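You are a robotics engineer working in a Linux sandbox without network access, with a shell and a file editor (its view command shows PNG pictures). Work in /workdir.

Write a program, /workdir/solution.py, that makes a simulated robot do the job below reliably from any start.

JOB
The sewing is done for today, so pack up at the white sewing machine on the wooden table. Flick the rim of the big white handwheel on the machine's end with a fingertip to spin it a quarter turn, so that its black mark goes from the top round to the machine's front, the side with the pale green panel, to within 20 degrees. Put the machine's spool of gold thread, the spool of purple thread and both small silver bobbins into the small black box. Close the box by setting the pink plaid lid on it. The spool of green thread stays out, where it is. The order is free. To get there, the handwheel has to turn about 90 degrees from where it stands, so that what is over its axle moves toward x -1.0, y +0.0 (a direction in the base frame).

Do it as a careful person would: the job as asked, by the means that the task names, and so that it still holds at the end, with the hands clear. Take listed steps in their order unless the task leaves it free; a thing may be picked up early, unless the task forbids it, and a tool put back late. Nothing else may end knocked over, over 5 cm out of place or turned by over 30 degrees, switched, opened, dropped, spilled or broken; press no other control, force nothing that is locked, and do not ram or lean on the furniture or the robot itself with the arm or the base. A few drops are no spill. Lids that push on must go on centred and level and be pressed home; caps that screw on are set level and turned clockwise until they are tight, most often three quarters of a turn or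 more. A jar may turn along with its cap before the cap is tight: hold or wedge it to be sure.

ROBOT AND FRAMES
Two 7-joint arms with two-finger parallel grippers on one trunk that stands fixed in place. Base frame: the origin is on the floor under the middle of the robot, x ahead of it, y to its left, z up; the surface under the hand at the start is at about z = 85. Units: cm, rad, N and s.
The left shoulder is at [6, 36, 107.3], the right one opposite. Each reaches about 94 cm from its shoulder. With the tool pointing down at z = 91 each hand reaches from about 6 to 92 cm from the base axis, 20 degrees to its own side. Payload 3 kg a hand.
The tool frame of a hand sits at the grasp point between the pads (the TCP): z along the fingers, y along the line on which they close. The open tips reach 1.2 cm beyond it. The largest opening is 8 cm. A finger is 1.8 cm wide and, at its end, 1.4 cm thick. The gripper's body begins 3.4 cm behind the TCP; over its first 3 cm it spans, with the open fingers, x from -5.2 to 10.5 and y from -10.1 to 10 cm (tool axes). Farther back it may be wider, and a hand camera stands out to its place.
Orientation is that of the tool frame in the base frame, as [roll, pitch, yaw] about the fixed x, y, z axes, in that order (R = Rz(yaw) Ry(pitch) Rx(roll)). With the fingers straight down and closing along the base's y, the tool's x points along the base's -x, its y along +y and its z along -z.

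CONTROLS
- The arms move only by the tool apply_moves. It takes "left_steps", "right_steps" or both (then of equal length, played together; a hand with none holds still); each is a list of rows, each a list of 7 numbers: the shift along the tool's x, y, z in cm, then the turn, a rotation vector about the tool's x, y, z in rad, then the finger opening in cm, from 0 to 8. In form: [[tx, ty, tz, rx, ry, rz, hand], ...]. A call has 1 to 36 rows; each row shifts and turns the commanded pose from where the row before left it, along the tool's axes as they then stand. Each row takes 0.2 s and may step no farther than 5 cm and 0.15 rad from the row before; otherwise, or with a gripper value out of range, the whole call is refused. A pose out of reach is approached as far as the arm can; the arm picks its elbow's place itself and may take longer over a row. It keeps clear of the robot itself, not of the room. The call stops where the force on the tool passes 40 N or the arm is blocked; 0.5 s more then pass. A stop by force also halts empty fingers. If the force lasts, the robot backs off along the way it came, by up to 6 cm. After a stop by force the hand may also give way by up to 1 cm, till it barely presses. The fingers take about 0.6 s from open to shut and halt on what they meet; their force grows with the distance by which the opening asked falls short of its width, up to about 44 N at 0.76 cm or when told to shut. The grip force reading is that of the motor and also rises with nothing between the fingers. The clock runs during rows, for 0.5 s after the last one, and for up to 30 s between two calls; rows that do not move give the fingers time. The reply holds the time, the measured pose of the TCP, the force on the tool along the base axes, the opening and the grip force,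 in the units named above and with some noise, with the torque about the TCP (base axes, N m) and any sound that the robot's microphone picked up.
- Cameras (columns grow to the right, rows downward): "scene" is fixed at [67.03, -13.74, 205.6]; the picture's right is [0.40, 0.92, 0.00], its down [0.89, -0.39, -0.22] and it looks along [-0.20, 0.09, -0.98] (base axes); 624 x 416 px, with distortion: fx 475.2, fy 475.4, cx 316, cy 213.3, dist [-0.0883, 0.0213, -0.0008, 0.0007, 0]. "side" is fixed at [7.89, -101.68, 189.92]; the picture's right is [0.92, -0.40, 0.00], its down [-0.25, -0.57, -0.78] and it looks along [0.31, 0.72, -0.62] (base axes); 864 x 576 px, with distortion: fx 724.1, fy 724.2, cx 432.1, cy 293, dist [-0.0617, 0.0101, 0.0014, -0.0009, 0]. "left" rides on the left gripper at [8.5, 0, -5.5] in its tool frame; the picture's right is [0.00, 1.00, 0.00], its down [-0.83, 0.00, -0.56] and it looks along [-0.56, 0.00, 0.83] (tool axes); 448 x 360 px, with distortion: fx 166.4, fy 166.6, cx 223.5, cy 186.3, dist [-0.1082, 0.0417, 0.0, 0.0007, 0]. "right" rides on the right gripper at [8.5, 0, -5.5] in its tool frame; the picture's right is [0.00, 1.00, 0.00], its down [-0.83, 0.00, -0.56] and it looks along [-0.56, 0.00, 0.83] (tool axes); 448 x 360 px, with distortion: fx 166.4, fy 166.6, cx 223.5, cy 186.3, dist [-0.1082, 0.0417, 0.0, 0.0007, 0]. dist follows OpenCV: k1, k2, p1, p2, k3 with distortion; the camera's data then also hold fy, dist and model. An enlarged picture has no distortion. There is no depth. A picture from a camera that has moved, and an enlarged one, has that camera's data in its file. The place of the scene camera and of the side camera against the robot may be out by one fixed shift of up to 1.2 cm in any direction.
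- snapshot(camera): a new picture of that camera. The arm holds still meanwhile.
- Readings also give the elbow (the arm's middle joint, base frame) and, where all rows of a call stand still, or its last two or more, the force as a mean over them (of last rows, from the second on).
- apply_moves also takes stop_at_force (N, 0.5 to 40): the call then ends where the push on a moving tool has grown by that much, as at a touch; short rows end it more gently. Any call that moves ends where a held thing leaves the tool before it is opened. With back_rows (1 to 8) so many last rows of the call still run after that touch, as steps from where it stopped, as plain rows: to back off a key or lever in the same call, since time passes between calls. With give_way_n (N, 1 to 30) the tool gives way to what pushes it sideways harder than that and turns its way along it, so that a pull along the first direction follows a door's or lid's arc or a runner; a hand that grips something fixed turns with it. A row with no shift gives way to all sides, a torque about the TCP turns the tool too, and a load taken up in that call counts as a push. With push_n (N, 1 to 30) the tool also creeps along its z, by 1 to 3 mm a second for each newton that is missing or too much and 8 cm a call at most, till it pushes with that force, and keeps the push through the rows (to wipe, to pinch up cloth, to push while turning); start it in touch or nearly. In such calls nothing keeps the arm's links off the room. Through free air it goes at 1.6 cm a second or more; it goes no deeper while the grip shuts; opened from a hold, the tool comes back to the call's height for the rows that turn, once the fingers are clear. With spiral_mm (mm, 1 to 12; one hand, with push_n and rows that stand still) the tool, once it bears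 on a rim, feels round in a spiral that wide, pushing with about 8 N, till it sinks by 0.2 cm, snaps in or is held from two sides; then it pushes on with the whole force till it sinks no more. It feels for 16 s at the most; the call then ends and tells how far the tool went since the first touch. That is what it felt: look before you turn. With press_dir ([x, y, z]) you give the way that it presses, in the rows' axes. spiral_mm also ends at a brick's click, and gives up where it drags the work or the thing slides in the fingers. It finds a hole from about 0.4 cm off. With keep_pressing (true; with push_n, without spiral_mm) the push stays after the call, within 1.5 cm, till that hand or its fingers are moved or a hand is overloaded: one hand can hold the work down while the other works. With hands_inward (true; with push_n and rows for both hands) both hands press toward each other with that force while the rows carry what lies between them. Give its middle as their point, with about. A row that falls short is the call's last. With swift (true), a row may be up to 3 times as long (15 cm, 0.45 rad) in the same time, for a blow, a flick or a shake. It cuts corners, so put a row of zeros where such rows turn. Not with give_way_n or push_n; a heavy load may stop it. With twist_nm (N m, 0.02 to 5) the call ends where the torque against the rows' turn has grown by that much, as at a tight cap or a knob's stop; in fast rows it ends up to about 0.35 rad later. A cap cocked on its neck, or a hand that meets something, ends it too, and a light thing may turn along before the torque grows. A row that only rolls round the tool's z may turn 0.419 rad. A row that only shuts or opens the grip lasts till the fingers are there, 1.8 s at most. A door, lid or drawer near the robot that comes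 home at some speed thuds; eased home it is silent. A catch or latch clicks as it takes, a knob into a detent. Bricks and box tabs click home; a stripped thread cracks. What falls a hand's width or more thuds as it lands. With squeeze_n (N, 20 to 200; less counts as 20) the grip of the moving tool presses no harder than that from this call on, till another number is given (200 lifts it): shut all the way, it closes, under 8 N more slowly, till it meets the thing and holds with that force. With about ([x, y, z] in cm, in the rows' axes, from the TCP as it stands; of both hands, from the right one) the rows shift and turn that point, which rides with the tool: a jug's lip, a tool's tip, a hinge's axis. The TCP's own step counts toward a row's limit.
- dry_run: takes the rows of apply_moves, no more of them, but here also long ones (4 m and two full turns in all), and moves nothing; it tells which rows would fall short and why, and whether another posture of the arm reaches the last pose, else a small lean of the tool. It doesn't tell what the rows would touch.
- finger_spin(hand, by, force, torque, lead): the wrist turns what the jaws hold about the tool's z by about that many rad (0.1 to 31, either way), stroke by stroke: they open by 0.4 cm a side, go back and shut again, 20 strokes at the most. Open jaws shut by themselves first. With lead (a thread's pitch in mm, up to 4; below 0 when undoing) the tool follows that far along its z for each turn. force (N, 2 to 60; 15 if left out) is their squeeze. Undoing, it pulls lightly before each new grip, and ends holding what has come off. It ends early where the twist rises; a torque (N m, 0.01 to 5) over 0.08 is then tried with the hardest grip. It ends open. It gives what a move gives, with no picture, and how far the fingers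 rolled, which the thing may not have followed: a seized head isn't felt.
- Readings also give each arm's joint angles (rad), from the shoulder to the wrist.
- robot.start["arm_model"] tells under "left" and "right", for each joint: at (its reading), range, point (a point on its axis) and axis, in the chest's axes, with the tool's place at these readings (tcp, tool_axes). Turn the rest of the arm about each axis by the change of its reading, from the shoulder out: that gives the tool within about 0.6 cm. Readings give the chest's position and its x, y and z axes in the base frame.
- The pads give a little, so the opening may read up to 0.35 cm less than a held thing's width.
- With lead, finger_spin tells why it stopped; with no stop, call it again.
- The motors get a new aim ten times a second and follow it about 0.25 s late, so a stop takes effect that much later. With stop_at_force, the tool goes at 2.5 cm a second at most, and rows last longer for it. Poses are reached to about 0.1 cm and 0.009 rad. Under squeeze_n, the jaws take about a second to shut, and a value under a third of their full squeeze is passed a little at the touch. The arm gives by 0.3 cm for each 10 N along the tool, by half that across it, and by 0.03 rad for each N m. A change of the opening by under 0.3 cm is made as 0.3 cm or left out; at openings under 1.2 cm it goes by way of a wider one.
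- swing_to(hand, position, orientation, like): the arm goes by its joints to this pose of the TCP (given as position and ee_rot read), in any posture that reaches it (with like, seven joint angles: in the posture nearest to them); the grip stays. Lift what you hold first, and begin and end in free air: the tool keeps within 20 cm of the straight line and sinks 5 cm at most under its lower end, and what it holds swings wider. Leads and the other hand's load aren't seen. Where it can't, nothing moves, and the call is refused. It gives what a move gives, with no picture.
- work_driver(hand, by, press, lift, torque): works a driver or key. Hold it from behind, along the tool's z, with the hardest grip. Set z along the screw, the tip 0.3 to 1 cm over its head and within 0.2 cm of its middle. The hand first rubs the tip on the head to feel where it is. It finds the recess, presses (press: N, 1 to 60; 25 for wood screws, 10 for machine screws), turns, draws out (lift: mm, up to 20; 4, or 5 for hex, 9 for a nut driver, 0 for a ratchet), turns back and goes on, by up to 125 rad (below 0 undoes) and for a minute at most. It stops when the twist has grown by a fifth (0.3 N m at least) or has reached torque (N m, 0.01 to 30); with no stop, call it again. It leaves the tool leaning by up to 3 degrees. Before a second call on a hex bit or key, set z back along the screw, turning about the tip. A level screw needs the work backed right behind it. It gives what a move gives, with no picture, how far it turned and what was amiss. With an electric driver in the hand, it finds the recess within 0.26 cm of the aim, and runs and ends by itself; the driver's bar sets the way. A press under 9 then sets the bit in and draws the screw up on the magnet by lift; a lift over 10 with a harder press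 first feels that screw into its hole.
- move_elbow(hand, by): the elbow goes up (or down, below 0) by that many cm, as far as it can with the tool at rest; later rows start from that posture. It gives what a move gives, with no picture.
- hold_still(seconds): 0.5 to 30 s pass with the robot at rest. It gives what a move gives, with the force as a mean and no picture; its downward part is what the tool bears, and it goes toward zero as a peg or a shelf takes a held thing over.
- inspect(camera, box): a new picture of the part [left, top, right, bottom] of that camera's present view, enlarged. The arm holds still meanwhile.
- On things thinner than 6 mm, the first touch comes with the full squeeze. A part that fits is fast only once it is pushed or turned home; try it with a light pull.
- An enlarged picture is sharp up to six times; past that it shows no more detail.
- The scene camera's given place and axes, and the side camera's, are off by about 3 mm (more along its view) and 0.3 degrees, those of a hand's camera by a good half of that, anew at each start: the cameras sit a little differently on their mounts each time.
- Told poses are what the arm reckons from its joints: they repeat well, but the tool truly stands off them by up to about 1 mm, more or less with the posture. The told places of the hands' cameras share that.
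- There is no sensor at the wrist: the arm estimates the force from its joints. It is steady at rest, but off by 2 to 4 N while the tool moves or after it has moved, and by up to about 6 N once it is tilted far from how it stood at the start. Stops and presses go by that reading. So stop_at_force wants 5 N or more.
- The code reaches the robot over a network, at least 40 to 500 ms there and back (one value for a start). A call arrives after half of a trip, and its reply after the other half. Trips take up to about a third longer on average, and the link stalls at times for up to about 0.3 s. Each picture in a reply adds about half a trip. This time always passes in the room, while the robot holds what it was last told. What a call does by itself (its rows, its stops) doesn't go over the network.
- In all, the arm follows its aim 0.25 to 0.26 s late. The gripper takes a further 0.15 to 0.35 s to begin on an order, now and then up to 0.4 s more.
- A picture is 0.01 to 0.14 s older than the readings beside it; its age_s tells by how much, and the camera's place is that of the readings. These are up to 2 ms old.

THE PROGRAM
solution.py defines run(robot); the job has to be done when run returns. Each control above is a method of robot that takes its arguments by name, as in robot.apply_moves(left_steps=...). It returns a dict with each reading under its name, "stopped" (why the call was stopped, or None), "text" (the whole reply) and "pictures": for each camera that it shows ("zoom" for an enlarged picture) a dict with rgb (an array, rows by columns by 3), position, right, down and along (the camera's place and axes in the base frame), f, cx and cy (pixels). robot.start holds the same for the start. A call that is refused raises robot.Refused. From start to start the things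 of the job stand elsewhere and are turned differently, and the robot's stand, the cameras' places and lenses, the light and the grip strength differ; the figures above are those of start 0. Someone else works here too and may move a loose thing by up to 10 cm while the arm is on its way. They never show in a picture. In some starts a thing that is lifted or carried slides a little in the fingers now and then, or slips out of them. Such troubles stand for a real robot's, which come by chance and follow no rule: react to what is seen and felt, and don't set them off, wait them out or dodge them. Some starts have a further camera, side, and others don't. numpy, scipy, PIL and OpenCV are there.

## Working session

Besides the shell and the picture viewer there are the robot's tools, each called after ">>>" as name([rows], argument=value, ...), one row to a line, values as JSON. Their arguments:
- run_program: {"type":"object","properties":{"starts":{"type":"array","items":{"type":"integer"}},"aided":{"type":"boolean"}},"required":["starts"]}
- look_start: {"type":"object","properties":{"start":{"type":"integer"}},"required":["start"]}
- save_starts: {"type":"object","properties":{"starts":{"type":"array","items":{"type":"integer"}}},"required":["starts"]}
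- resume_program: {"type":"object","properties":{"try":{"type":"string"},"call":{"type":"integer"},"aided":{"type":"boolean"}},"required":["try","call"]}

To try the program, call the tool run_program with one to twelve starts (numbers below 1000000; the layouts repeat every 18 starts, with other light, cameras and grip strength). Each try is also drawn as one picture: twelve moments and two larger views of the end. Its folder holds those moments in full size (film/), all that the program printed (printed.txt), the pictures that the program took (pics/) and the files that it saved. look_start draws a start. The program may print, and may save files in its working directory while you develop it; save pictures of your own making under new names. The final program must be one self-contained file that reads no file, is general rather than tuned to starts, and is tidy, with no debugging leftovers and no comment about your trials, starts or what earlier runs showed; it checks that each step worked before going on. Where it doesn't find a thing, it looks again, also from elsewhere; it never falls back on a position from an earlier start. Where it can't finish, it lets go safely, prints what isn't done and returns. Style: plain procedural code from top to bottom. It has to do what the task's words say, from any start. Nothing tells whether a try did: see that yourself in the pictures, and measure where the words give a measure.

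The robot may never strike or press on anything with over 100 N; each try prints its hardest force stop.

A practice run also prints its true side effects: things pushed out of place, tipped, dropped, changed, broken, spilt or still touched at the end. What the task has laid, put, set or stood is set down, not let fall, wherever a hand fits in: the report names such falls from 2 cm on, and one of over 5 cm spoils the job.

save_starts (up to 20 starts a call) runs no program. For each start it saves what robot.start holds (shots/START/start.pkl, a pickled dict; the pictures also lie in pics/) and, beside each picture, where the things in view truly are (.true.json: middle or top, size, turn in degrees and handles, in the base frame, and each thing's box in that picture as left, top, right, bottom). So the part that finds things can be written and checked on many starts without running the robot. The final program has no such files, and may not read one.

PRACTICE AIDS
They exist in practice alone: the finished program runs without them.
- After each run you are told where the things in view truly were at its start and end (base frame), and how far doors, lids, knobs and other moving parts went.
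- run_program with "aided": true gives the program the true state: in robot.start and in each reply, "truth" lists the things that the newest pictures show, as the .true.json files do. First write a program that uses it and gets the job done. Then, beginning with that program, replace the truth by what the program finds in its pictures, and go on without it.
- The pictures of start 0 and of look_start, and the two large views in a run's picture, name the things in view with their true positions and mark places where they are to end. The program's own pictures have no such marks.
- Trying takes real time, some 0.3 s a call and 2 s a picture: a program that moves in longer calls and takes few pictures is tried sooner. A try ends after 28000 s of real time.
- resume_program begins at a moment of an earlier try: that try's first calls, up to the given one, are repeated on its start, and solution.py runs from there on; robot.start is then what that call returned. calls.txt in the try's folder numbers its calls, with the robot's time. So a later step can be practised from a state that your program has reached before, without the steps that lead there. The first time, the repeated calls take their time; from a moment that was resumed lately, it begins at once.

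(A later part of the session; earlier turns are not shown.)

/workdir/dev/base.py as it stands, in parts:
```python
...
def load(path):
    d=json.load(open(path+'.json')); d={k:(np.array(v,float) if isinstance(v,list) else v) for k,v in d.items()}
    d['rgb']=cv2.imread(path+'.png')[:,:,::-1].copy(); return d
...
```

View /workdir/v/a.png

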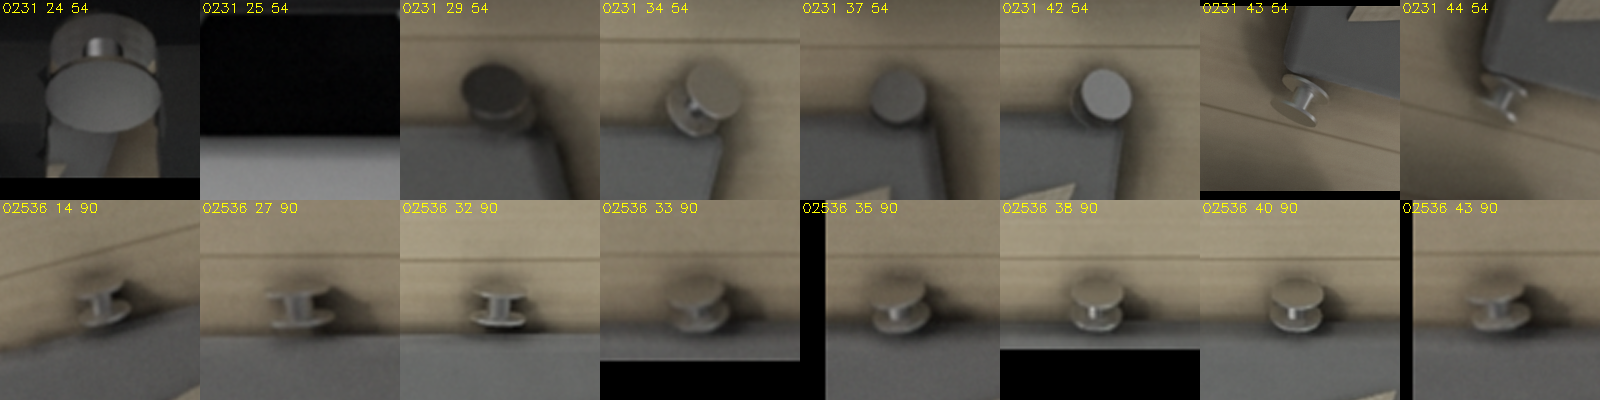

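>>> run_program(starts=[22,1,100,101,102,103,104,105], aided=true)

```text
start 22: the program ran to its end; ended at 647 s after 396 calls; force stops 0; side effects: none; picture: runs/026_start22/film.png
truly, at the start (base frame, cm): handwheel middle [69.0, 1.9, 109.0], turned to -0.0 degrees (shut 0.0, open 360.0); bobbin middle [55.5, 8.6, 85.6], turned 166.0 degrees; black pin box middle [23.8, -8.8, 87.6], turned -152.0 degrees; bobbin middle [31.3, 24.9, 85.6], turned 1.0 degrees; gold topstitching thread middle [71.5, 10.0, 116.6], turned -90.0 degrees; thread spool middle [31.7, -19.3, 87.1], turned -65.0 degrees; plaid box lid middle [25.1, 6.0, 86.2], turned -4.0 degrees; stitch dial middle [58.5, 11.7, 107.2], turned to -40.0 degrees (shut -40.0, open 40.0)
truly, at the end (base frame, cm): handwheel middle [69.0, 1.9, 109.0], turned to 91.5 degrees (shut 0.0, open 360.0); bobbin middle [27.3, -9.0, 86.0], turned 103.0 degrees; black pin box middle [23.9, -9.1, 87.6], turned -153.0 degrees; bobbin middle [39.9, 15.7, 86.0], turned 14.0 degrees; gold topstitching thread middle [24.2, -7.5, 87.5], turned -107.0 degrees; thread spool middle [23.7, -10.5, 87.5], turned -86.0 degrees; plaid box lid middle [23.9, -9.1, 89.6], turned 27.0 degrees; start and stop key middle [61.5, 37.0, 104.0], slid to -0.0 (shut 0.0, open 0.2)
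truly, parts that move: handwheel turns from 0 (shut) to 360 (open) degrees: -0 at the start, -0 to 91.5 on the way, 91.5 at the end; stitch dial turns from -40 (shut) to 40 (open) degrees: -40 at the start, -40 to -40 on the way, -40 at the end; presser foot lever turns from 0 (shut) to 45 (open) degrees: 0 at the start, 0 to 0 on the way, 0 at the end; start and stop key slides from 0 (shut) to 2 (open) mm: -0 at the start, -0 to -0 on the way, -0 at the end; sewing machine power key slides from 0 (shut) to 2 (open) mm: -0 at the start, -0 to -0 on the way, -0 at the end; iron heat dial turns from 0 (shut) to 270 (open) degrees: 0 at the start, 0 to 0 on the way, 0 at the end
5 (left hand): the force on the tool changed 
   MOVE FAILED left 117.8 [-0.1  0.  -7.8] [40.  15.  99.  -2.9  0.   0. ] elbow [9.21, 34.62, 139.81] : the held thing left the tool; the commanded pose i
   lifted l bobbin rel [ 0.1 -0.7  5.2] tilt 90 w 0.0 at [40.  15.  91.2] t 117.8 stopped in row 1 (left hand): the held thing left the tool; 
   take failed l bobbin rel [ 0.1 -0.7  5.2] tilt 90 w 0.0 at [40.  15.  91.2] t 117.8 stopped in row 1 (left hand): the held thing left the tool; 
   gripped yaw 0.0 slant 0.42 l bobbin rel [ 0.1 -0.   1.1] tilt 0 w 1.95 at [55.1  8.5 86.7] t 148.6 
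   set aside l bobbin rel [ 0.  -0.   1.2] tilt 0 w 1.95 at [45.6  8.9 86.7] t 158.5 
   SEARCH t 218.0 #35 gold(72,10|0.38) box(24,-9|0.42) lid(25,6|0.52) spool(32,-19|0.66) green(35,-30|0.60)
   SEARCH t 243.2 #43 gold(72,10|0.38) box(24,-9|0.61) lid(25,6|0.61) green(35,-30|0.65) spool(32,-19|0.64)
   SEARCH t 268.4 #51 gold(72,10|0.38) box(24,-9|0.53) lid(25,6|0.59) green(35,-30|0.54) spool(32,-19|0.65)
   gripped yaw -1.0 slant 0.20 l spool rel [ 0.4 -0.   1.7] tilt 0 w 2.57 at [ 71.6   9.9 118.4] t 334.4 
   set aside l spool rel [0.4 0.1 1.8] tilt 0 w 2.57 at [46.3 12.  88.9] t 346.4 stopped in row 5 (left hand): the force on the tool changed 
   seen purple lean [0. 0.] [ 31.7 -19.4  85. ] -> [ 31.7 -19.3  85. ] score 0.64 err 0.03 t 397.8 #64
   set aside l spool rel [ 0. -0.  2.] tilt 0 w 2.48 at [ 40.2 -15.   89.1] t 416.2 
   SEARCH t 470.9 #81 box(24,-9|0.45) lid(25,6|0.52) green(35,-30|0.62)
   elbow -4.2 -> 4.8 
   elbow -0.4 -> 1.4 
   elbow -1.6 -> -0.2 
   elbow -0.4 -> 0.7 
   elbow -3.8 -> -0.4 
   elbow -2.3 -> 2.8 
   SEARCH t 510.8 #89 box(24,-9|0.63) lid(25,6|0.62) green(35,-30|0.65)
   elbow -0.2 -> 4.9 
   SEARCH t 543.5 #97 box(24,-9|0.55) lid(25,6|0.60) green(35,-30|0.56)
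   elbow -1.2 -> 0.7 
   elbow -2.9 -> 0.7 
   elbow 0.2 -> 2.7 
   seen lid lean [0. 0.] [25.1  6.  85. ] -> [35.   5.3 85. ] score 0.58 err 0.02 t 582.6 #100
   MOVE FAILED left 624.9 [-0.   0.1  0.1] [23.9 -9.1 92.3  0.5 -0.  -0. ] elbow [8.81, 27.5, 138.71] : the held thing left the tool; the commanded pose i
   lid on: z 0.05 tilt 0.014 score 0.69 [-0.1 -0.4]
   MOVE FAILED left 639.5 [-0.7 -2.2 -1.6] [ 33.3  21.  130.7   0.2  -0.   -0. ] elbow [12.1, 57.3, 131.29] ): the arm was blocked (forearm on something outside
   SWING left [ 32.6  18.8 129.1   0.2   0.   -0. ] False
Not done: both bobbins into the box.
t 647.0 [('s', 1.0, 1.2), ('s', -0.8, -1.2), ('b', 3.0, -1.5)]

start 1: the program ran to its end; ended at 316 s after 240 calls; force stops 0; side effects: none; picture: runs/026_start1/film.png
truly, at the start (base frame, cm): handwheel middle [74.0, 1.9, 109.0], turned to -0.0 degrees (shut 0.0, open 360.0); bobbin middle [47.9, 10.9, 85.6], turned 25.0 degrees; black pin box middle [41.5, -4.0, 87.6], turned 100.0 degrees; bobbin middle [59.1, 23.9, 85.6], turned -102.0 degrees; gold topstitching thread middle [76.5, 10.0, 116.6], turned -90.0 degrees; thread spool middle [51.7, -36.9, 87.1], turned -115.0 degrees; plaid box lid middle [49.5, 21.6, 86.2], turned -59.0 degrees
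truly, at the end (base frame, cm): handwheel middle [74.0, 1.9, 109.0], turned to 94.3 degrees (shut 0.0, open 360.0); bobbin middle [41.5, -0.8, 86.0], turned 19.0 degrees; black pin box middle [41.1, -3.9, 87.6], turned 100.0 degrees; bobbin middle [39.0, -1.3, 86.0], turned -89.0 degrees; gold topstitching thread middle [40.1, -4.8, 87.5], turned -41.0 degrees; thread spool middle [42.3, -2.9, 87.5], turned -106.0 degrees; plaid box lid middle [41.2, -3.8, 89.6], turned -80.0 degrees
truly, parts that move: handwheel turns from 0 (shut) to 360 (open) degrees: -0 at the start, -0 to 94.3 on the way, 94.3 at the end; stitch dial turns from -40 (shut) to 40 (open) degrees: -40 at the start, -40 to -40 on the way, -40 at the end; sewing machine power key slides from 0 (shut) to 2 (open) mm: -0 at the start, -0 to -0 on the way, -0 at the end; iron heat dial turns from 0 (shut) to 270 (open) degrees: 0 at the start, 0 to 0 on the way, 0 at the end; presser foot lever turns from 0 (shut) to 45 (open) degrees: 0 at the start, 0 to 0 on the way, 0 at the end; presser foot slides from 0 (shut) to 10 (open) mm: 0 at the start, 0 to 0 on the way, 0 at the end
   calib left [ 8.65  0.01 -5.6 ] 0.56
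   calib right [ 8.5   0.05 -5.47] 0.62
   SEARCH t 15.3 #12 gold(77,10|0.31) box(41,-4|0.52) lid(50,21|0.43) purple(52,-37|0.69) green(40,-30|0.64) bobbin(48,11|0.53) bobbin(59,24|0.44)
   wheel -3 (7) score 0.37 moved [-0.1  0.1  0. ] err [ 0.04 -0.    0.05] -0.0
   wheel 96 (6) score 0.37 moved [-0.  0. -0.] err [0.02 0.02 0.04] 94.3
   gripped yaw 0.0 slant 0.20 l bobbin rel [ 0.  -0.   0.9] tilt 1 w 1.92 at [59.  23.8 86.5] t 103.1 
   set aside l bobbin rel [0. 0. 1.] tilt 0 w 1.92 at [50.8  9.  86.5] t 110.6 
   wall score 0.32 box err 0.02 t 151.4 #31
   gripped yaw -0.8 slant 0.42 l spool rel [0.7 0.  1.6] tilt 0 w 2.48 at [ 76.6  10.  118.3] t 227.0 
   set aside l spool rel [0.7 0.  1.5] tilt 0 w 2.48 at [51.4  9.1 88.8] t 236.6 
   held spool rel [-0.03  0.01 -0.04] tilt 0.04 score 0.44 err 0.04 t 255.1 #45
   lifted l lid rel [ 0.  -0.   1.4] tilt 0 w 6.79 at [49.5 21.6 99. ] t 289.2 
   MOVE FAILED left 303.4 [-0.  0.  0.] [41.1 -3.8 92.6 -1.4 -0.   0. ] elbow [17.5, 28.41, 136.89] : the held thing left the tool; the commanded pose i
   wall score 0.32 box err 0.40 t 306.5 #57
   lid on: z 0.07 tilt 0.015 score 0.56 [-0.3  0.2]
All done.
t 315.6 [('s', -0.7, 1.1), ('s', 0.7, -1.3), ('b', 2.8, 1.7), ('b', 2.9, -0.9)]

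start 100: the program ran to its end; ended at 477 s after 307 calls; force stops 0; side effects: none; picture: runs/026_start100/film.png
truly, at the start (base frame, cm): handwheel middle [74.0, 6.9, 109.0], turned to -0.0 degrees (shut 0.0, open 360.0); bobbin middle [61.0, 19.0, 85.6], turned -158.0 degrees; black pin box middle [42.0, -4.6, 87.6], turned 167.0 degrees; bobbin middle [56.9, 30.8, 85.6], turned 137.0 degrees; gold topstitching thread middle [76.5, 15.0, 116.6], turned -90.0 degrees; thread spool middle [28.6, -25.0, 87.1], turned -97.0 degrees; plaid box lid middle [40.0, 21.1, 86.2], turned 172.0 degrees; stitch dial middle [63.5, 16.7, 107.2], turned to -40.0 degrees (shut -40.0, open 40.0); presser foot lever middle [67.0, 34.9, 103.2], turned to 0.0 degrees (shut 0.0, open 45.0)
truly, at the end (base frame, cm): handwheel middle [74.0, 6.9, 109.0], turned to 91.3 degrees (shut 0.0, open 360.0); bobbin middle [39.1, -5.4, 86.0], turned 104.0 degrees; black pin box middle [42.3, -4.4, 87.6], turned 167.0 degrees; bobbin middle [39.7, -2.7, 86.0], turned 14.0 degrees; gold topstitching thread middle [42.0, -2.9, 87.5], turned -180.0 degrees; thread spool middle [43.0, -5.6, 87.5], turned -155.0 degrees; plaid box lid middle [42.3, -4.4, 89.6], turned 167.0 degrees
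truly, parts that move: handwheel turns from 0 (shut) to 360 (open) degrees: -0 at the start, -0 to 91.3 on the way, 91.3 at the end; stitch dial turns from -40 (shut) to 40 (open) degrees: -40 at the start, -40 to -40 on the way, -40 at the end; presser foot lever turns from 0 (shut) to 45 (open) degrees: 0 at the start, 0 to 0 on the way, 0 at the end; start and stop key slides from 0 (shut) to 2 (open) mm: -0 at the start, -0 to -0 on the way, -0 at the end; iron heat dial turns from 0 (shut) to 270 (open) degrees: 0 at the start, 0 to 0 on the way, 0 at the end; presser foot slides from 0 (shut) to 10 (open) mm: 0 at the start, 0 to 0 on the way, 0 at the end
   calib left [ 8.44  0.15 -5.41] 0.66
   calib right [ 8.46 -0.09 -5.51] 0.63
   SEARCH t 19.7 #12 gold(77,15|0.41) box(42,-5|0.56) lid(40,21|0.52) green(40,-25|0.60) spool(28,-25|0.68) bobbin(57,31|0.62) bobbin(61,19|0.62)
   wheel -3 (6) score 0.38 moved [-0.1  0.1 -0. ] err [-0.05  0.1  -0.04] -0.0
   wheel 92 (6) score 0.38 moved [-0. -0. -0.] err [-0.06  0.1  -0.07] 91.3
   gripped yaw 0.0 slant 0.42 l bobbin rel [0.1 0.  1.1] tilt 0 w 1.95 at [60.7 19.1 86.6] t 121.6 
   set aside l bobbin rel [ 0.2 -0.   1.3] tilt 0 w 1.91 at [50.6 12.  86.8] t 130.8 stopped in row 6 (left hand): the force on the tool changed 
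   down l bobbin rel [ 0.  -0.1  1.1] tilt 0 w 1.91 at [41.6 -6.  87.1] t 164.1 stopped in row 13 (left hand): the force on the tool changed
   gripped yaw -0.8 slant 0.30 l spool rel [ 0.6 -0.1  1.6] tilt 0 w 2.5 at [ 76.6  15.  118.3] t 220.2 
   lifted l spool rel [ 0.7 -0.1  2.2] tilt 2 w 2.46 at [ 76.5  15.  127.3] t 222.5 
   set aside l spool rel [ 0.8 -0.1  2.2] tilt 2 w 2.46 at [51.3 12.  89.5] t 230.5 stopped in row 6 (left hand): the force on the tool changed 
   seen purple lean [0. 0.] [ 28.6 -25.   85. ] -> [ 28.6 -25.   85. ] score 0.66 err 0.04 t 320.5 #46
   set aside l spool rel [-0.  -0.1  2. ] tilt 0 w 2.5 at [ 39.2 -15.   89.1] t 337.4 
   MOVE FAILED left 380.1 [-0.  -0.1  3.7] [40.1 21.1 99.  -3.3  0.   0. ] elbow [12.99, 60.49, 127.81] ): the arm was blocked (forearm on something outside
   TRAVEL FAILED left [40.1 21.1 99.  -3.3  0.   0. ] False
   elbow -5.5 -> 9.9 
   elbow 0.8 -> 5.3 
   held lid rel [0.   0.01 0.42] tilt 0.01 score 0.65 err 0.10 t 446.1 #59
   held lid rel [0.   0.   0.42] tilt 0.12 score 0.64 err 0.07 t 450.2 #61
   over l lid rel [-0.   0.   1.6] tilt 7 w 6.79 at [41.3 -5.1 94.8] t 450.2 
   lid on: z 0.06 tilt 0.014 score 0.67 [0.4 0.2]
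All done.
t 476.6 [('s', 0.6, -1.4), ('s', -0.9, 1.1), ('b', 2.9, 1.7), ('b', 3.0, -1.0)]

start 101: the program ran to its end; ended at 380 s after 273 calls; force stops 0; side effects: none; picture: runs/026_start101/film.png
truly, at the start (base frame, cm): handwheel middle [74.0, 6.9, 109.0], turned to -0.0 degrees (shut 0.0, open 360.0); bobbin middle [36.0, 24.0, 85.6], turned 39.0 degrees; black pin box middle [40.3, -8.8, 87.6], turned -72.0 degrees; bobbin middle [40.6, 23.4, 85.6], turned 105.0 degrees; gold topstitching thread middle [76.5, 15.0, 116.6], turned -90.0 degrees; thread spool middle [31.9, -19.8, 87.1], turned -143.0 degrees; plaid box lid middle [27.2, 2.1, 86.2], turned 9.0 degrees
truly, at the end (base frame, cm): handwheel middle [74.0, 6.9, 109.0], turned to 82.7 degrees (shut 0.0, open 360.0); bobbin middle [37.5, -6.4, 86.0], turned 63.0 degrees; black pin box middle [40.0, -8.6, 87.6], turned -72.0 degrees; bobbin middle [40.7, -5.3, 86.0], turned 90.0 degrees; gold topstitching thread middle [41.1, -7.6, 87.5], turned -43.0 degrees; thread spool middle [39.2, -9.7, 87.5], turned -141.0 degrees; plaid box lid middle [40.0, -8.5, 89.6], turned 108.0 degrees
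truly, parts that move: handwheel turns from 0 (shut) to 360 (open) degrees: -0 at the start, -0 to 82.7 on the way, 82.7 at the end; stitch dial turns from -40 (shut) to 40 (open) degrees: -40 at the start, -40 to -40 on the way, -40 at the end; iron heat dial turns from 0 (shut) to 270 (open) degrees: 0 at the start, 0 to 0 on the way, 0 at the end; presser foot lever turns from 0 (shut) to 45 (open) degrees: 0 at the start, 0 to 0 on the way, 0 at the end; presser foot slides from 0 (shut) to 10 (open) mm: 0 at the start, 0 to 0 on the way, 0 at the end
   calib left [ 8.6   0.13 -5.44] 0.7
   calib right [ 8.58 -0.04 -5.32] 0.64
   SEARCH t 17.4 #12 gold(77,15|0.40) box(40,-9|0.58) lid(27,2|0.57) green(40,-25|0.62) spool(32,-20|0.67) bobbin(41,24|0.56) bobbin(36,24|0.49)
   wheel -3 (7) score 0.37 moved [-0.1  0.2 -0. ] err [-0.02  0.09 -0.03] -0.0
   wheel 83 (7) score 0.36 moved [-0.   0.1 -0. ] err [-0.05  0.15 -0.03] 82.7
   gripped yaw -2.6 slant 0.20 l bobbin rel [ 0.  -0.1  0.9] tilt 0 w 1.94 at [36.2 24.  86.5] t 74.4 
   set aside l bobbin rel [ 0.1 -0.1  0.9] tilt 0 w 1.94 at [41.1 15.  86.6] t 82.1 
   held bobbin rel [-0.17  0.01  0.08] tilt 0.03 score 0.70 err 0.36 t 104.1 #19
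   gripped yaw -0.8 slant 0.30 l spool rel [0.6 0.  1.7] tilt 1 w 2.5 at [ 76.5  15.  118.4] t 210.7 
   set aside l spool rel [0.6 0.2 1.6] tilt 1 w 2.48 at [51.2 12.  88.9] t 220.3 
   seen purple lean [0. 0.] [ 31.8 -19.9  85. ] -> [ 31.8 -19.9  85. ] score 0.69 err 0.11 t 261.2 #42
   set aside l spool rel [-0.1  0.1  1.9] tilt 0 w 2.53 at [ 33.3 -18.   89.1] t 276.1 
   seen lid lean [0. 0.] [27.2  2.1 85. ] -> [35.5 -0.1 85. ] score 0.48 err 0.19 t 317.2 #52
   pushed l lid rel [5.6 0.2 1.1] tilt 0 w 0.0 at [38.2 -0.1 87.3] t 327.5 
   lid on: z 0.08 tilt 0.022 score 0.64 [-0.4  0.2]
All done.
t 379.9 [('s', -0.9, 1.1), ('s', 0.6, -1.4), ('b', 2.8, 1.7), ('b', 2.9, -1.7)]

start 102: the program ran to its end; ended at 375 s after 279 calls; force stops 0; side effects: none; picture: runs/026_start102/film.png
truly, at the start (base frame, cm): handwheel middle [69.0, 6.9, 109.0], turned to -0.0 degrees (shut 0.0, open 360.0); bobbin middle [50.1, 12.7, 85.6], turned -96.0 degrees; black pin box middle [27.2, -9.4, 87.6], turned -22.0 degrees; bobbin middle [43.2, 5.5, 85.6], turned -18.0 degrees; gold topstitching thread middle [71.5, 15.0, 116.6], turned -90.0 degrees; thread spool middle [38.4, -32.5, 87.1], turned -94.0 degrees; plaid box lid middle [27.8, 4.1, 86.2], turned 7.0 degrees; stitch dial middle [58.5, 16.7, 107.2], turned to -40.0 degrees (shut -40.0, open 40.0); presser foot lever middle [62.0, 34.9, 103.2], turned to 0.0 degrees (shut 0.0, open 45.0); sewing machine middle [67.9, 27.4, 102.2], turned -90.0 degrees
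truly, at the end (base frame, cm): handwheel middle [69.0, 6.9, 109.0], turned to 83.8 degrees (shut 0.0, open 360.0); bobbin middle [23.8, -9.5, 86.0], turned 147.0 degrees; black pin box middle [26.9, -9.7, 87.6], turned -22.0 degrees; bobbin middle [24.8, -7.4, 86.0], turned -122.0 degrees; gold topstitching thread middle [28.5, -8.9, 87.5], turned -113.0 degrees; thread spool middle [25.9, -10.5, 87.5], turned 153.0 degrees; plaid box lid middle [27.0, -9.6, 89.6], turned -22.0 degrees; stitch dial middle [58.5, 16.7, 107.2], turned to -40.0 degrees (shut -40.0, open 40.0)
truly, parts that move: handwheel turns from 0 (shut) to 360 (open) degrees: -0 at the start, -0 to 83.8 on the way, 83.8 at the end; stitch dial turns from -40 (shut) to 40 (open) degrees: -40 at the start, -40 to -40 on the way, -40 at the end; presser foot lever turns from 0 (shut) to 45 (open) degrees: 0 at the start, 0 to 0 on the way, 0 at the end; iron heat dial turns from 0 (shut) to 270 (open) degrees: 0 at the start, 0 to 0 on the way, 0 at the end; sewing machine power key slides from 0 (shut) to 2 (open) mm: -0 at the start, -0 to -0 on the way, -0 at the end
   calib left [ 8.32  0.06 -5.24] 0.66
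   calib right [ 8.5   0.08 -5.54] 0.64
   SEARCH t 15.4 #12 gold(71,15|0.47) box(27,-9|0.59) lid(28,4|0.56) purple(38,-33|0.70) spool(35,-25|0.68 ERR 8.2) bobbin(50,13|0.60) bobbin(43,5|0.57)
   wheel -3 (8) score 0.44 moved [ 0.1  0.  -0. ] err [ 0.04  0.07 -0.01] -0.0
   wheel 80 (7) score 0.45 moved [-0. -0.  0.] err [-0.    0.06  0.  ] 79.6
   wheel 84 (6) score 0.44 moved [ 0. -0. -0.] err [ 0.03  0.06 -0.01] 83.8
   gripped yaw 0.0 slant -0.20 r spool rel [-0.4 -0.   1.8] tilt 0 w 2.53 at [ 38.4 -32.5  88.9] t 173.5 
   set aside r spool rel [-0.3 -0.   1.8] tilt 0 w 2.53 at [ 40.3 -15.1  88.9] t 180.8 
   gripped yaw -1.6 slant 0.20 l spool rel [ 0.3 -0.1  1.7] tilt 1 w 2.52 at [ 71.6  15.1 118.4] t 242.3 
   set aside l spool rel [ 0.3 -0.1  1.7] tilt 1 w 2.52 at [46.3  5.9 88.9] t 251.9 
   lifted l lid rel [-0.1 -0.  12.8] tilt 0 w 6.71 at [28.   4.1 99. ] t 302.0 
   held lid rel [-0.27 -0.04  0.98] tilt 0.24 score 0.19 err 10.70 t 303.1 #52
   take failed l lid rel [-0.1 -0.  12.8] tilt 0 w 6.71 at [27.9  4.1 99. ] t 303.1 
   SEARCH t 319.6 #61 box(27,-9|0.52) lid(28,4|0.57) spool(35,-25|0.66 ERR 17.1)
   wall score 0.47 box err 0.56 t 365.9 #69
   lid on: z 0.02 tilt 0.010 score 0.67 [-0.4 -0.2]
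All done.
t 375.3 [('s', -1.2, -1.3), ('s', 0.6, 1.2), ('b', 2.9, -1.3), ('b', 2.9, 1.1)]

start 103: the program ran to its end; ended at 448 s after 257 calls; force stops 0; side effects: none; picture: runs/026_start103/film.png
truly, at the start (base frame, cm): handwheel middle [79.0, 1.9, 109.0], turned to -0.0 degrees (shut 0.0, open 360.0); bobbin middle [49.1, -4.2, 85.6], turned -4.0 degrees; black pin box middle [36.5, -12.4, 87.6], turned -43.0 degrees; bobbin middle [42.3, 19.7, 85.6], turned -105.0 degrees; gold topstitching thread middle [81.5, 10.0, 116.6], turned -90.0 degrees; thread spool middle [34.7, -3.7, 87.1], turned 27.0 degrees; plaid box lid middle [32.6, 10.0, 86.2], turned 75.0 degrees
truly, at the end (base frame, cm): handwheel middle [79.0, 1.9, 109.0], turned to 94.5 degrees (shut 0.0, open 360.0); bobbin middle [34.2, -11.4, 86.0], turned 0.0 degrees; black pin box middle [37.2, -12.5, 87.6], turned -45.0 degrees; bobbin middle [36.1, -9.5, 86.0], turned -54.0 degrees; gold topstitching thread middle [38.5, -12.0, 87.5], turned -16.0 degrees; thread spool middle [36.0, -13.1, 87.5], turned 118.0 degrees; plaid box lid middle [37.2, -12.5, 89.6], turned 135.0 degrees
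truly, parts that move: handwheel turns from 0 (shut) to 360 (open) degrees: -0 at the start, -0 to 94.5 on the way, 94.5 at the end; stitch dial turns from -40 (shut) to 40 (open) degrees: -40 at the start, -40 to -40 on the way, -40 at the end; iron heat dial turns from 0 (shut) to 270 (open) degrees: 0 at the start, 0 to 0 on the way, 0 at the end; presser foot lever turns from 0 (shut) to 45 (open) degrees: 0 at the start, 0 to 0 on the way, 0 at the end; start and stop key slides from 0 (shut) to 2 (open) mm: -0 at the start, -0 to -0 on the way, -0 at the end; presser foot slides from 0 (shut) to 10 (open) mm: 0 at the start, 0 to 0 on the way, 0 at the end
   calib left [ 8.68  0.06 -5.7 ] 0.68
   calib right [ 8.63  0.06 -5.6 ] 0.69
   SEARCH t 22.9 #12 gold(82,10|0.37) box(37,-12|0.62) lid(33,10|0.60) purple(35,-4|0.73) green(45,-30|0.68) bobbin(49,-4|0.58) bobbin(42,20|0.50)
   wheel -3 (7) score 0.40 moved [-0.2  0.2 -0. ] err [ 0.04  0.08 -0.04] -0.0
   wheel 96 (7) score 0.40 moved [-0. -0.  0.] err [-0.    0.07 -0.01] 94.5
   seen spool lean [0. 0.] [ 81.7   9.9 114.5] -> [ 81.5  10.  114.5] score 0.32 err 0.05 t 248.8 #38
   seen spool lean [0. 0.] [ 81.5  10.  114.5] -> [ 81.5   9.9 114.5] score 0.35 err 0.06 t 255.2 #39
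   gripped yaw -3.1 slant -0.55 l spool rel [-0.8 -0.   1.3] tilt 0 w 2.55 at [ 81.5  10.  118.1] t 265.1 
   set aside l spool rel [-0.7  0.   1.3] tilt 0 w 2.55 at [56.3  9.  88.6] t 277.7 
   spot spool [-1.  -1.2  0.  89.6] margin 0.17
   lifted r lid rel [-0.   0.1 12.8] tilt 0 w 6.82 at [32.5 10.  99. ] t 357.1 
   held lid rel [1.24 0.07 0.75] tilt 0.27 score 0.19 err 10.99 t 358.5 #49
   take failed r lid rel [-0.   0.1 12.8] tilt 0 w 6.82 at [32.5 10.  99. ] t 358.5 
   SEARCH t 378.1 #58 box(37,-12|0.62) lid(33,10|0.54) green(45,-30|0.69)
   lid on: z 0.01 tilt 0.010 score 0.68 [ 0.4 -0. ]
All done.
t 448.1 [('s', 0.5, 1.2), ('s', -0.5, -1.3), ('b', 2.9, -1.4), ('b', 2.9, 1.3)]

start 104: the program ran to its end; ended at 381 s after 261 calls; force stops 0; side effects: none; picture: runs/026_start104/film.png
truly, at the start (base frame, cm): handwheel middle [69.0, -3.1, 109.0], turned to -0.0 degrees (shut 0.0, open 360.0); bobbin middle [41.5, -4.8, 85.6], turned -17.0 degrees; black pin box middle [23.2, 1.8, 87.6], turned 143.0 degrees; bobbin middle [55.9, 29.3, 85.6], turned 22.0 degrees; gold topstitching thread middle [71.5, 5.0, 116.6], turned -90.0 degrees; thread spool middle [24.0, -7.2, 87.1], turned -177.0 degrees; plaid box lid middle [30.1, 15.2, 86.2], turned 56.0 degrees; stitch dial middle [58.5, 6.7, 107.2], turned to -40.0 degrees (shut -40.0, open 40.0); presser foot lever middle [62.0, 24.9, 103.2], turned to 0.0 degrees (shut 0.0, open 45.0)
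truly, at the end (base frame, cm): handwheel middle [69.0, -3.1, 109.0], turned to 90.5 degrees (shut 0.0, open 360.0); bobbin middle [22.2, 4.5, 86.0], turned 43.0 degrees; black pin box middle [23.8, 1.8, 87.6], turned 143.0 degrees; bobbin middle [20.7, 2.6, 86.0], turned 80.0 degrees; gold topstitching thread middle [24.8, 2.5, 87.5], turned -37.0 degrees; thread spool middle [22.5, 1.2, 87.5], turned 116.0 degrees; plaid box lid middle [23.8, 1.8, 89.6], turned 143.0 degrees
truly, parts that move: handwheel turns from 0 (shut) to 360 (open) degrees: -0 at the start, -0 to 90.5 on the way, 90.5 at the end; stitch dial turns from -40 (shut) to 40 (open) degrees: -40 at the start, -40 to -40 on the way, -40 at the end; presser foot lever turns from 0 (shut) to 45 (open) degrees: 0 at the start, 0 to 0 on the way, 0 at the end; start and stop key slides from 0 (shut) to 2 (open) mm: -0 at the start, -0 to -0 on the way, -0 at the end; sewing machine power key slides from 0 (shut) to 2 (open) mm: -0 at the start, -0 to -0 on the way, -0 at the end; iron heat dial turns from 0 (shut) to 270 (open) degrees: 0 at the start, 0 to 0 on the way, 0 at the end
   calib left [ 8.41  0.36 -5.69] 0.62
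   calib right [ 8.45  0.   -5.2 ] 0.66
   SEARCH t 17.8 #12 gold(71,5|0.38) box(23,2|0.53) lid(30,15|0.51) green(35,-35|0.68) purple(24,-7|0.64) bobbin(56,29|0.57) bobbin(41,-5|0.54)
   wheel -3 (7) score 0.43 moved [0.3 0.1 0. ] err [ 0.07 -0.03  0.02] -0.0
   wheel 92 (6) score 0.43 moved [-0.  0. -0.] err [ 0.05 -0.02  0.01] 90.5
   gripped yaw 0.0 slant 0.42 l bobbin rel [0.  0.  1.1] tilt 1 w 1.96 at [55.5 29.3 86.7] t 114.5 
   set aside l bobbin rel [0.  0.1 1.2] tilt 1 w 1.96 at [45.6  9.  86.7] t 125.0 
   gripped yaw -1.0 slant 0.30 l spool rel [0.6 0.  1.6] tilt 0 w 2.55 at [ 71.5   4.9 118.3] t 271.0 
   set aside l spool rel [ 0.6 -0.   1.6] tilt 0 w 2.55 at [46.4  6.  88.8] t 281.5 
   spot spool [-1.  -1.2  0.  89.6] margin 0.18
   lid width 6.6
   lid on: z 0.09 tilt 0.004 score 0.66 [0.4 0.1]
All done.
t 380.4 [('s', 0.6, 1.2), ('s', -0.5, -1.2), ('b', 2.9, -1.2), ('b', 3.0, 1.2)]

start 105: the program ran to its end; ended at 355 s after 250 calls; force stops 0; side effects: none; picture: runs/026_start105/film.png
truly, at the start (base frame, cm): handwheel middle [74.0, 6.9, 109.0], turned to -0.0 degrees (shut 0.0, open 360.0); bobbin middle [41.4, 18.5, 85.6], turned -62.0 degrees; black pin box middle [28.6, -10.2, 87.6], turned -130.0 degrees; bobbin middle [46.7, 24.9, 85.6], turned -74.0 degrees; gold topstitching thread middle [76.5, 15.0, 116.6], turned -90.0 degrees; thread spool middle [35.8, -26.6, 87.1], turned 116.0 degrees; plaid box lid middle [29.7, 7.9, 86.2], turned -101.0 degrees; stitch dial middle [63.5, 16.7, 107.2], turned to -40.0 degrees (shut -40.0, open 40.0); presser foot lever middle [67.0, 34.9, 103.2], turned to 0.0 degrees (shut 0.0, open 45.0)
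truly, at the end (base frame, cm): handwheel middle [74.0, 6.9, 109.0], turned to 84.8 degrees (shut 0.0, open 360.0); bobbin middle [31.3, -9.0, 86.0], turned -106.0 degrees; black pin box middle [28.3, -10.3, 87.6], turned -131.0 degrees; bobbin middle [29.5, -7.3, 86.0], turned -69.0 degrees; gold topstitching thread middle [27.8, -9.1, 87.5], turned -101.0 degrees; thread spool middle [28.8, -11.6, 87.5], turned 75.0 degrees; plaid box lid middle [28.4, -10.3, 89.6], turned -131.0 degrees
truly, parts that move: handwheel turns from 0 (shut) to 360 (open) degrees: -0 at the start, -0 to 84.8 on the way, 84.8 at the end; stitch dial turns from -40 (shut) to 40 (open) degrees: -40 at the start, -40 to -40 on the way, -40 at the end; presser foot lever turns from 0 (shut) to 45 (open) degrees: 0 at the start, 0 to 0 on the way, 0 at the end; iron heat dial turns from 0 (shut) to 270 (open) degrees: 0 at the start, 0 to 0 on the way, 0 at the end
   calib left [ 8.45 -0.15 -5.38] 0.66
   calib right [ 8.52  0.03 -5.59] 0.61
   SEARCH t 17.1 #12 gold(77,15|0.41) box(29,-10|0.54) lid(30,8|0.52) green(40,-25|0.59) spool(36,-26|0.64) bobbin(42,18|0.52) bobbin(47,25|0.50)
   wheel -3 (7) score 0.35 moved [-0.4  0.   0. ] err [-0.01  0.07  0.04] -0.0
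   wheel 78 (6) score 0.36 moved [ 0. -0. -0.] err [-0.01  0.05 -0.01] 76.8
   wheel 78 (6) score 0.36 moved [-0.  0.  0.] err [-0.02  0.06  0.01] 78.2
   wheel 86 (6) score 0.36 moved [ 0.  0. -0.] err [-0.01  0.07 -0.01] 84.8
   gripped yaw -0.8 slant 0.30 l spool rel [ 0.5 -0.   1.5] tilt 0 w 2.49 at [ 76.6  15.  118.2] t 189.9 
   set aside l spool rel [0.5 0.  1.6] tilt 0 w 2.49 at [51.3 12.  88.8] t 199.7 
   seen purple lean [0. 0.] [ 35.7 -26.4  85. ] -> [ 35.8 -26.6  85. ] score 0.67 err 0.03 t 247.9 #42
   gripped yaw 0.0 slant -0.20 r spool rel [-0.3 -0.   1.8] tilt 0 w 2.51 at [ 35.8 -26.7  88.9] t 256.9 
   set aside r spool rel [-0.4  0.   1.8] tilt 0 w 2.51 at [ 41.3 -15.   88.9] t 264.7 
   spot spool [-1.  -1.2  0.  89.6] margin 0.15
   lid on: z 0.09 tilt 0.002 score 0.59 [-0.   0.3]
All done.
t 355.3 [('s', -0.6, -1.2), ('s', 0.6, 1.2), ('b', 2.9, -1.4), ('b', 3.0, 1.1)]
```

```bash
cd /workdir && cat > dev/elb.py <<'E'
import pickle,sys,numpy as np
np.set_printoptions(suppress=True,precision=2,linewidth=200)
d=pickle.load(open(f'runs/{sys.argv[1]}/log.pkl','rb')); t0,t1=map(float,sys.argv[2:4]); print('W',d['wheel'])
for m in d['moves']:
    if t0<=m['time']<=t1 and ('left_steps' in m['args'] or m['args'].get('hand')=='left'):
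        print(m['time'],m['call'][:5],len(m['args'].get('left_steps',[])),m['who'][1][:8],np.round(m['left_position'],0),'el',np.round(m['left_elbow'],0),np.array(m['left_joint angles']),np.round(m['left_ft_force'],0),(m['stopped'] or '')[:200])
if len(sys.argv)>4: print(d['start']['arm_model']['left'])
E
python dev/elb.py 026_start100 355 400 1; python dev/elb.py 026_start22 625 650;  python dev/elb.py 026_start22 470 512
```

```text
W [ 73.94   7.   108.93]
357.1 apply 11 travel [ 40. -11. 103.] el [ 22.  31. 135.] [-0.19  0.41  1.24  1.97 -0.43  1.08 -0.56] [1. 0. 1.] 
361.1 apply 3 <genexpr [43. -6. 96.] el [ 23.  33. 135.] [-0.29  0.43  1.2   2.15 -0.51  0.9  -0.6 ] [0. 0. 0.] 
366.1 apply 13 stow [43. -6. 90.] el [ 27.  32. 132.] [-0.16  0.53  1.03  2.16 -0.64  0.8  -0.52] [0. 1. 1.] 
368.6 apply 1 <genexpr [43. -6. 90.] el [ 27.  32. 132.] [-0.16  0.53  1.03  2.16 -0.64  0.8  -0.52] [0. 1. 1.] 
370.0 apply 1 <genexpr [43. -6. 90.] el [ 26.  32. 133.] [-0.16  0.53  1.03  2.16 -0.65  0.8  -0.51] [1. 1. 1.] 
371.1 apply 2 stow [43. -6. 96.] el [ 23.  33. 135.] [-0.3   0.42  1.2   2.15 -0.51  0.9  -0.59] [-1. -0.  1.] 
372.4 apply 1 stow [43. -6. 96.] el [ 23.  33. 135.] [-0.3   0.42  1.2   2.15 -0.52  0.9  -0.59] [ 0.  1. -1.] 
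374.0 apply 4 travel [ 40. -11. 103.] el [ 22.  31. 135.] [-0.18  0.4   1.23  1.97 -0.43  1.08 -0.56] [-1.  1.  1.] 
380.1 apply 14 travel [ 40.  21. 103.] el [ 13.  60. 128.] [-1.58  1.    2.1   2.62 -0.85  1.31 -2.16] [-0.  1.  1.] stopped in row 14 (left hand): the arm was blocked (forearm on something outside); the commanded pose is now the measured one
382.1 move_ 0 travel [ 40.  21. 103.] el [  2.  45. 138.] [-2.33  0.53  2.75  2.68 -0.24  0.96 -2.66] [2. 2. 1.] 
383.4 apply 3 park [ 40.  22. 109.] el [  2.  51. 136.] [-2.12  0.68  2.6   2.56 -0.35  1.2  -2.42] [1. 2. 1.] 
384.6 move_ 0 travel [ 40.  22. 109.] el [  1.  49. 137.] [-2.23  0.64  2.69  2.57 -0.28  1.18 -2.49] [-0.  0.  1.] 
385.9 apply 3 park [ 40.  23. 113.] el [  1.  52. 136.] [-2.14  0.74  2.62  2.5  -0.35  1.31 -2.09] [-0.  2. -0.] 
387.3 move_ 0 travel [ 40.  23. 113.] el [ -2.  47. 137.] [-2.42  0.66  2.85  2.51 -0.18  1.26 -2.24] [ 1. -0.  1.] 
388.6 apply 3 park [ 40.  25. 117.] el [ -2.  49. 136.] [-2.33  0.72  2.77  2.43 -0.24  1.4  -1.85] [-0.  0. -0.] 
390.2 apply 4 park [ 39.  27. 122.] el [ -1.  52. 135.] [-2.2   0.79  2.68  2.31 -0.32  1.56 -1.32] [-0.  2.  1.] 
391.6 move_ 0 travel [ 39.  27. 122.] el [ -4.  47. 136.] [-2.46  0.71  2.85  2.31 -0.19  1.52 -1.47] [1. 0. 1.] 
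392.9 apply 3 park [ 39.  29. 126.] el [ -3.  49. 136.] [-2.36  0.74  2.78  2.21 -0.24  1.63 -1.08] [1. 1. 1.] 
394.4 apply 4 park [ 39.  31. 131.] el [ -1.  51. 135.] [-2.21  0.77  2.7   2.05 -0.31  1.79 -0.55] [-0.  2.  2.] 
395.5 move_ 0 travel [ 39.  31. 131.] el [ -2.  49. 136.] [-2.33  0.73  2.76  2.06 -0.26  1.77 -0.62] [1. 2. 3.] 
396.9 apply 3 park [ 39.  33. 134.] el [ -1.  50. 136.] [-2.23  0.73  2.7   1.92 -0.3   1.88 -0.24] [0. 1. 0.] 
398.0 move_ 0 travel [ 39.  33. 134.] el [ -2.  48. 136.] [-2.35  0.69  2.76  1.93 -0.25  1.86 -0.31] [-1.  2.  0.] 
399.3 apply 3 park [ 38.  34. 138.] el [  0.  49. 136.] [-2.23  0.68  2.69  1.78 -0.29  1.98  0.07] [ 1. -1.  1.] 
{'at': [0.048, -0.33004, 0.08343, 1.62089, 0.02897, 1.84813, 0.13404], 'range': [[-2.86234, 2.86234], [-1.72788, 1.72788], [-2.86234, 2.86234], [0.10472, 3.03687], [-2.86234, 2.86234], [-0.57596, 3.12414], [-3.64774, 2.07694]], 'point': [[6.0, 36.0, 0.0], [6.0, 36.0, 0.0], [-4.23, 36.49, 29.9], [3.51, 35.43, 32.56], [37.81, 30.55, 51.05], [37.81, 30.55, 51.05], [46.54, 29.35, 40.37]], 'axis': [[0.0, 0.0, -1.0], [0.0481, 0.9988, 0.0], [0.3237, -0.0156, -0.946], [0.1267, 0.9916, 0.027], [-0.9527, 0.1292, -0.2752], [0.1346, 0.9909, -0.0009], [-0.0012, 0.0011, 1.0]], 'slides': [False, False, False, False, False, False, False], 'tcp': [46.56, 29.34, 30.37], 'tool_axes': [[-1.0, 0.0011, -0.0012], [0.0011, 1.0, -0.0011], [0.0012, -0.0011, -1.0]]}
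W [ 68.98   2.   108.95]
627.0 apply 3 <genexpr [24. -9. 92.] el [  8.  26. 138.] [-1.21 -0.08  2.41  2.44  0.1   0.65  1.6 ] [ 0. -0. -2.] 
628.5 apply 3 set_lid [24. -9. 91.] el [  8.  25. 138.] [-1.21 -0.11  2.41  2.44  0.14  0.62  1.56] [ 0. -0.  1.] 
632.4 apply 1 set_lid [24. -9. 91.] el [  8.  25. 138.] [-1.21 -0.12  2.41  2.44  0.13  0.62  1.57] [-0.  0.  0.] 
633.9 apply 3 set_lid [24. -9. 99.] el [ 11.  32. 139.] [-1.16  0.11  2.35  2.39 -0.11  0.83  1.75] [ 0. -1. -0.] 
639.5 apply 13 park [ 33.  19. 129.] el [ 12.  57. 131.] [-1.49  0.96  2.59  2.12 -0.47  1.86  1.35] [-0. -1. -1.] stopped in row 13 (left hand): the arm was blocked (forearm on something outside); the commanded pose is now the measured one
640.5 apply 1 park [ 33.  19. 129.] el [ 12.  57. 131.] [-1.49  0.95  2.59  2.12 -0.47  1.86  1.35] [-0. -1. -1.] 
646.0 swing 0 run [ 38.  36. 142.] el [ -2.  41. 139.] [ 0.4  -0.53 -0.22  1.64 -0.13  2.02  0.16] [-0. -1. -1.] 
W [ 68.98   2.   108.95]
486.6 move_ 0 search [ 38.  36. 142.] el [ -0.  45. 138.] [-2.44  0.57  2.77  1.62 -0.22  2.05  0.28] [-1. -2. -0.] 
488.0 apply 3 travel [ 37.  27. 136.] el [  1.  50. 136.] [-2.09  0.71  2.74  1.88 -0.28  1.92  0.64] [ 0. -0. -1.] 
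489.3 move_ 0 search [ 37.  27. 136.] el [ -0.  49. 137.] [-2.22  0.68  2.8   1.89 -0.22  1.9   0.58] [-0. -2. -0.] 
491.5 apply 3 travel [ 35.  18. 130.] el [  5.  52. 136.] [-1.86  0.72  2.71  2.05 -0.29  1.76  0.89] [-0. -0. -0.] 
492.8 move_ 0 search [ 35.  18. 130.] el [  3.  50. 137.] [-1.98  0.69  2.77  2.06 -0.23  1.74  0.83] [ 0. -1. -0.] 
494.2 apply 2 travel [ 34.  12. 126.] el [  7.  50. 137.] [-1.74  0.67  2.68  2.13 -0.28  1.63  1.02] [-1. -1. -1.] 
498.8 move_ 0 travel [ 34.  12. 126.] el [  6.  49. 137.] [-1.84  0.64  2.74  2.13 -0.24  1.61  0.96] [-0. -2. -0.] 
500.2 apply 3 park [ 35.  21. 132.] el [  6.  54. 135.] [-1.77  0.79  2.65  2.   -0.36  1.85  0.91] [-0. -1.  0.] 
501.6 move_ 0 travel [ 35.  21. 132.] el [  2.  50. 136.] [-2.04  0.7   2.77  2.01 -0.24  1.8   0.77] [ 1. -1. -0.] 
503.1 apply 3 park [ 37.  30. 138.] el [  3.  52. 136.] [-1.97  0.74  2.66  1.8  -0.35  2.    0.65] [-0. -2.  0.] 
504.7 move_ 0 travel [ 37.  30. 138.] el [ -1.  47. 137.] [-2.33  0.65  2.81  1.81 -0.21  1.95  0.47] [-0. -2.  0.] 
506.1 apply 2 park [ 38.  36. 142.] el [  2.  49. 137.] [-2.18  0.64  2.66  1.62 -0.32  2.09  0.41] [-1. -1. -0.] 
```

```bash
cd /workdir && cat > dev/elb2.py <<'E'
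import pickle,sys,glob,numpy as np
np.set_printoptions(suppress=True,precision=2,linewidth=200)
for f in sorted(glob.glob('runs/02[36]*/log.pkl')):
    d=pickle.load(open(f,'rb')); M=d['moves']; out=[]
    for h in('left','right'):
        q=np.array([m[h+'_joint angles'] for m in M]); e=np.array([m[h+'_elbow'] for m in M])
        out.append('%s q3 %.1f..%.1f q2 %.1f..%.1f'%(h,q[:,2].min(),q[:,2].max(),q[:,1].min(),q[:,1].max())+(' room %.1f'%(d['wheel'][1]+48-e[:,1].max()) if h=='left' else ' ely %.0f'%e[:,1].min()))
    print(f[5:-8],*out)
    for a,b in zip(M,M[1:]):
        if b['call']=='move_elbow' and 0.5<abs(a['left_joint angles'][2])<2: print('     ',np.array(a['left_joint angles']),np.array(b['left_joint angles']),np.round(a['left_elbow']),np.round(b['left_elbow']))
E
python dev/elb2.py; grep -n "^ *[0-9]* .*37[2-9]\.\|38[0]\." runs/026_start100/calls.txt | cut -c1-120 | head; grep -n " 63[2-9]\." runs/026_start22/calls.txt | cut -c1-120
```

```text
023_start1 left q3 -0.5..0.6 q2 -0.6..0.6 room 4.6 right q3 -0.2..0.5 q2 -0.6..0.5 ely -40
023_start11 left q3 -0.6..2.6 q2 -0.9..0.8 room 1.1 right q3 -0.3..0.4 q2 -0.6..0.6 ely -42
      [ 0.9  -0.71 -0.57  2.55 -0.21  1.34 -1.97] [ 0.28 -0.59 -0.04  2.56  0.11  1.32 -2.29] [ -0.  51. 136.] [ -4.  39. 138.]
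023_start12 left q3 -0.1..1.9 q2 -0.7..0.6 room 17.7 right q3 -0.1..1.1 q2 -0.7..0.5 ely -38
023_start13 left q3 -0.2..0.6 q2 -0.6..0.6 room 10.3 right q3 -0.2..0.5 q2 -0.5..0.7 ely -40
023_start15 left q3 -0.2..0.9 q2 -0.6..0.6 room 15.1 right q3 -0.3..0.2 q2 -0.5..0.6 ely -42
023_start16 left q3 -0.4..0.7 q2 -0.7..0.6 room 7.1 right q3 -0.4..0.6 q2 -0.6..0.5 ely -42
023_start22 left q3 -0.4..1.0 q2 -0.7..0.5 room 3.4 right q3 -0.2..0.4 q2 -0.6..0.4 ely -39
023_start5 left q3 -0.0..2.8 q2 -0.6..0.9 room 1.9 right q3 -0.4..0.2 q2 -0.6..0.5 ely -46
023_start8 left q3 -0.4..1.0 q2 -0.8..0.6 room 4.7 right q3 -0.5..0.5 q2 -0.5..0.5 ely -42
026_start1 left q3 -0.1..0.7 q2 -0.6..0.5 room 12.3 right q3 -0.2..0.3 q2 -0.5..0.5 ely -40
026_start100 left q3 -0.0..2.9 q2 -0.6..1.0 room -5.5 right q3 -0.1..0.3 q2 -0.5..0.6 ely -38
026_start101 left q3 -0.7..0.3 q2 -0.7..0.6 room 6.4 right q3 -0.1..0.7 q2 -0.5..0.6 ely -38
026_start102 left q3 -0.2..1.9 q2 -0.8..0.6 room 14.6 right q3 -0.2..0.2 q2 -0.5..0.5 ely -39
026_start103 left q3 -0.2..0.6 q2 -0.6..0.6 room 7.3 right q3 -0.2..0.4 q2 -0.5..0.7 ely -40
026_start104 left q3 -0.1..1.5 q2 -0.7..0.5 room 6.3 right q3 -0.3..0.7 q2 -0.6..0.5 ely -44
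026_start105 left q3 -0.1..0.9 q2 -0.7..0.6 room 16.5 right q3 -0.2..0.2 q2 -0.5..0.6 ely -39
026_start22 left q3 -0.3..2.8 q2 -0.9..1.0 room -7.3 right q3 -0.2..0.4 q2 -0.6..0.4 ely -39
228:228 372.4 s apply_moves
229:229 374.0 s apply_moves
230:230 375.1 s hold_still
231:231 375.4 s inspect
232:232 380.1 s apply_moves
389:389 632.4 s apply_moves
390:390 633.9 s apply_moves
391:391 635.2 s hold_still
392:392 635.5 s inspect
393:393 639.5 s apply_moves
```

```bash
cd /workdir && cat src/1_motion.py > solution.py && cat >> solution.py <<'E'

def run(robot):
    np.set_printoptions(suppress=True,precision=2,linewidth=200)
    r=robot.hold_still(seconds=0.5)
    def show(t): print(t,r['time'],np.round(r['left_position'],1),np.round(r['left_elbow']),np.array(r['left_joint angles']),r['stopped'])
    show('start')
    r=robot.apply_moves(left_steps=[[0,0,-3,0,0,0,8]]*3); show('up')
    for i in range(2):
        r=robot.move_elbow(hand='left',by=12); show('elbow')
    q=np.array(r['left_joint angles']); like=[q[0]+q[2],0,0,q[3],0,q[5],q[6]]
    r=robot.swing_to(hand='left',position=r['left_position'],orientation=r['left_ee_rot'],like=like); show('swing'); print(r['text'][:300])
E
```

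```text
(no output)
```

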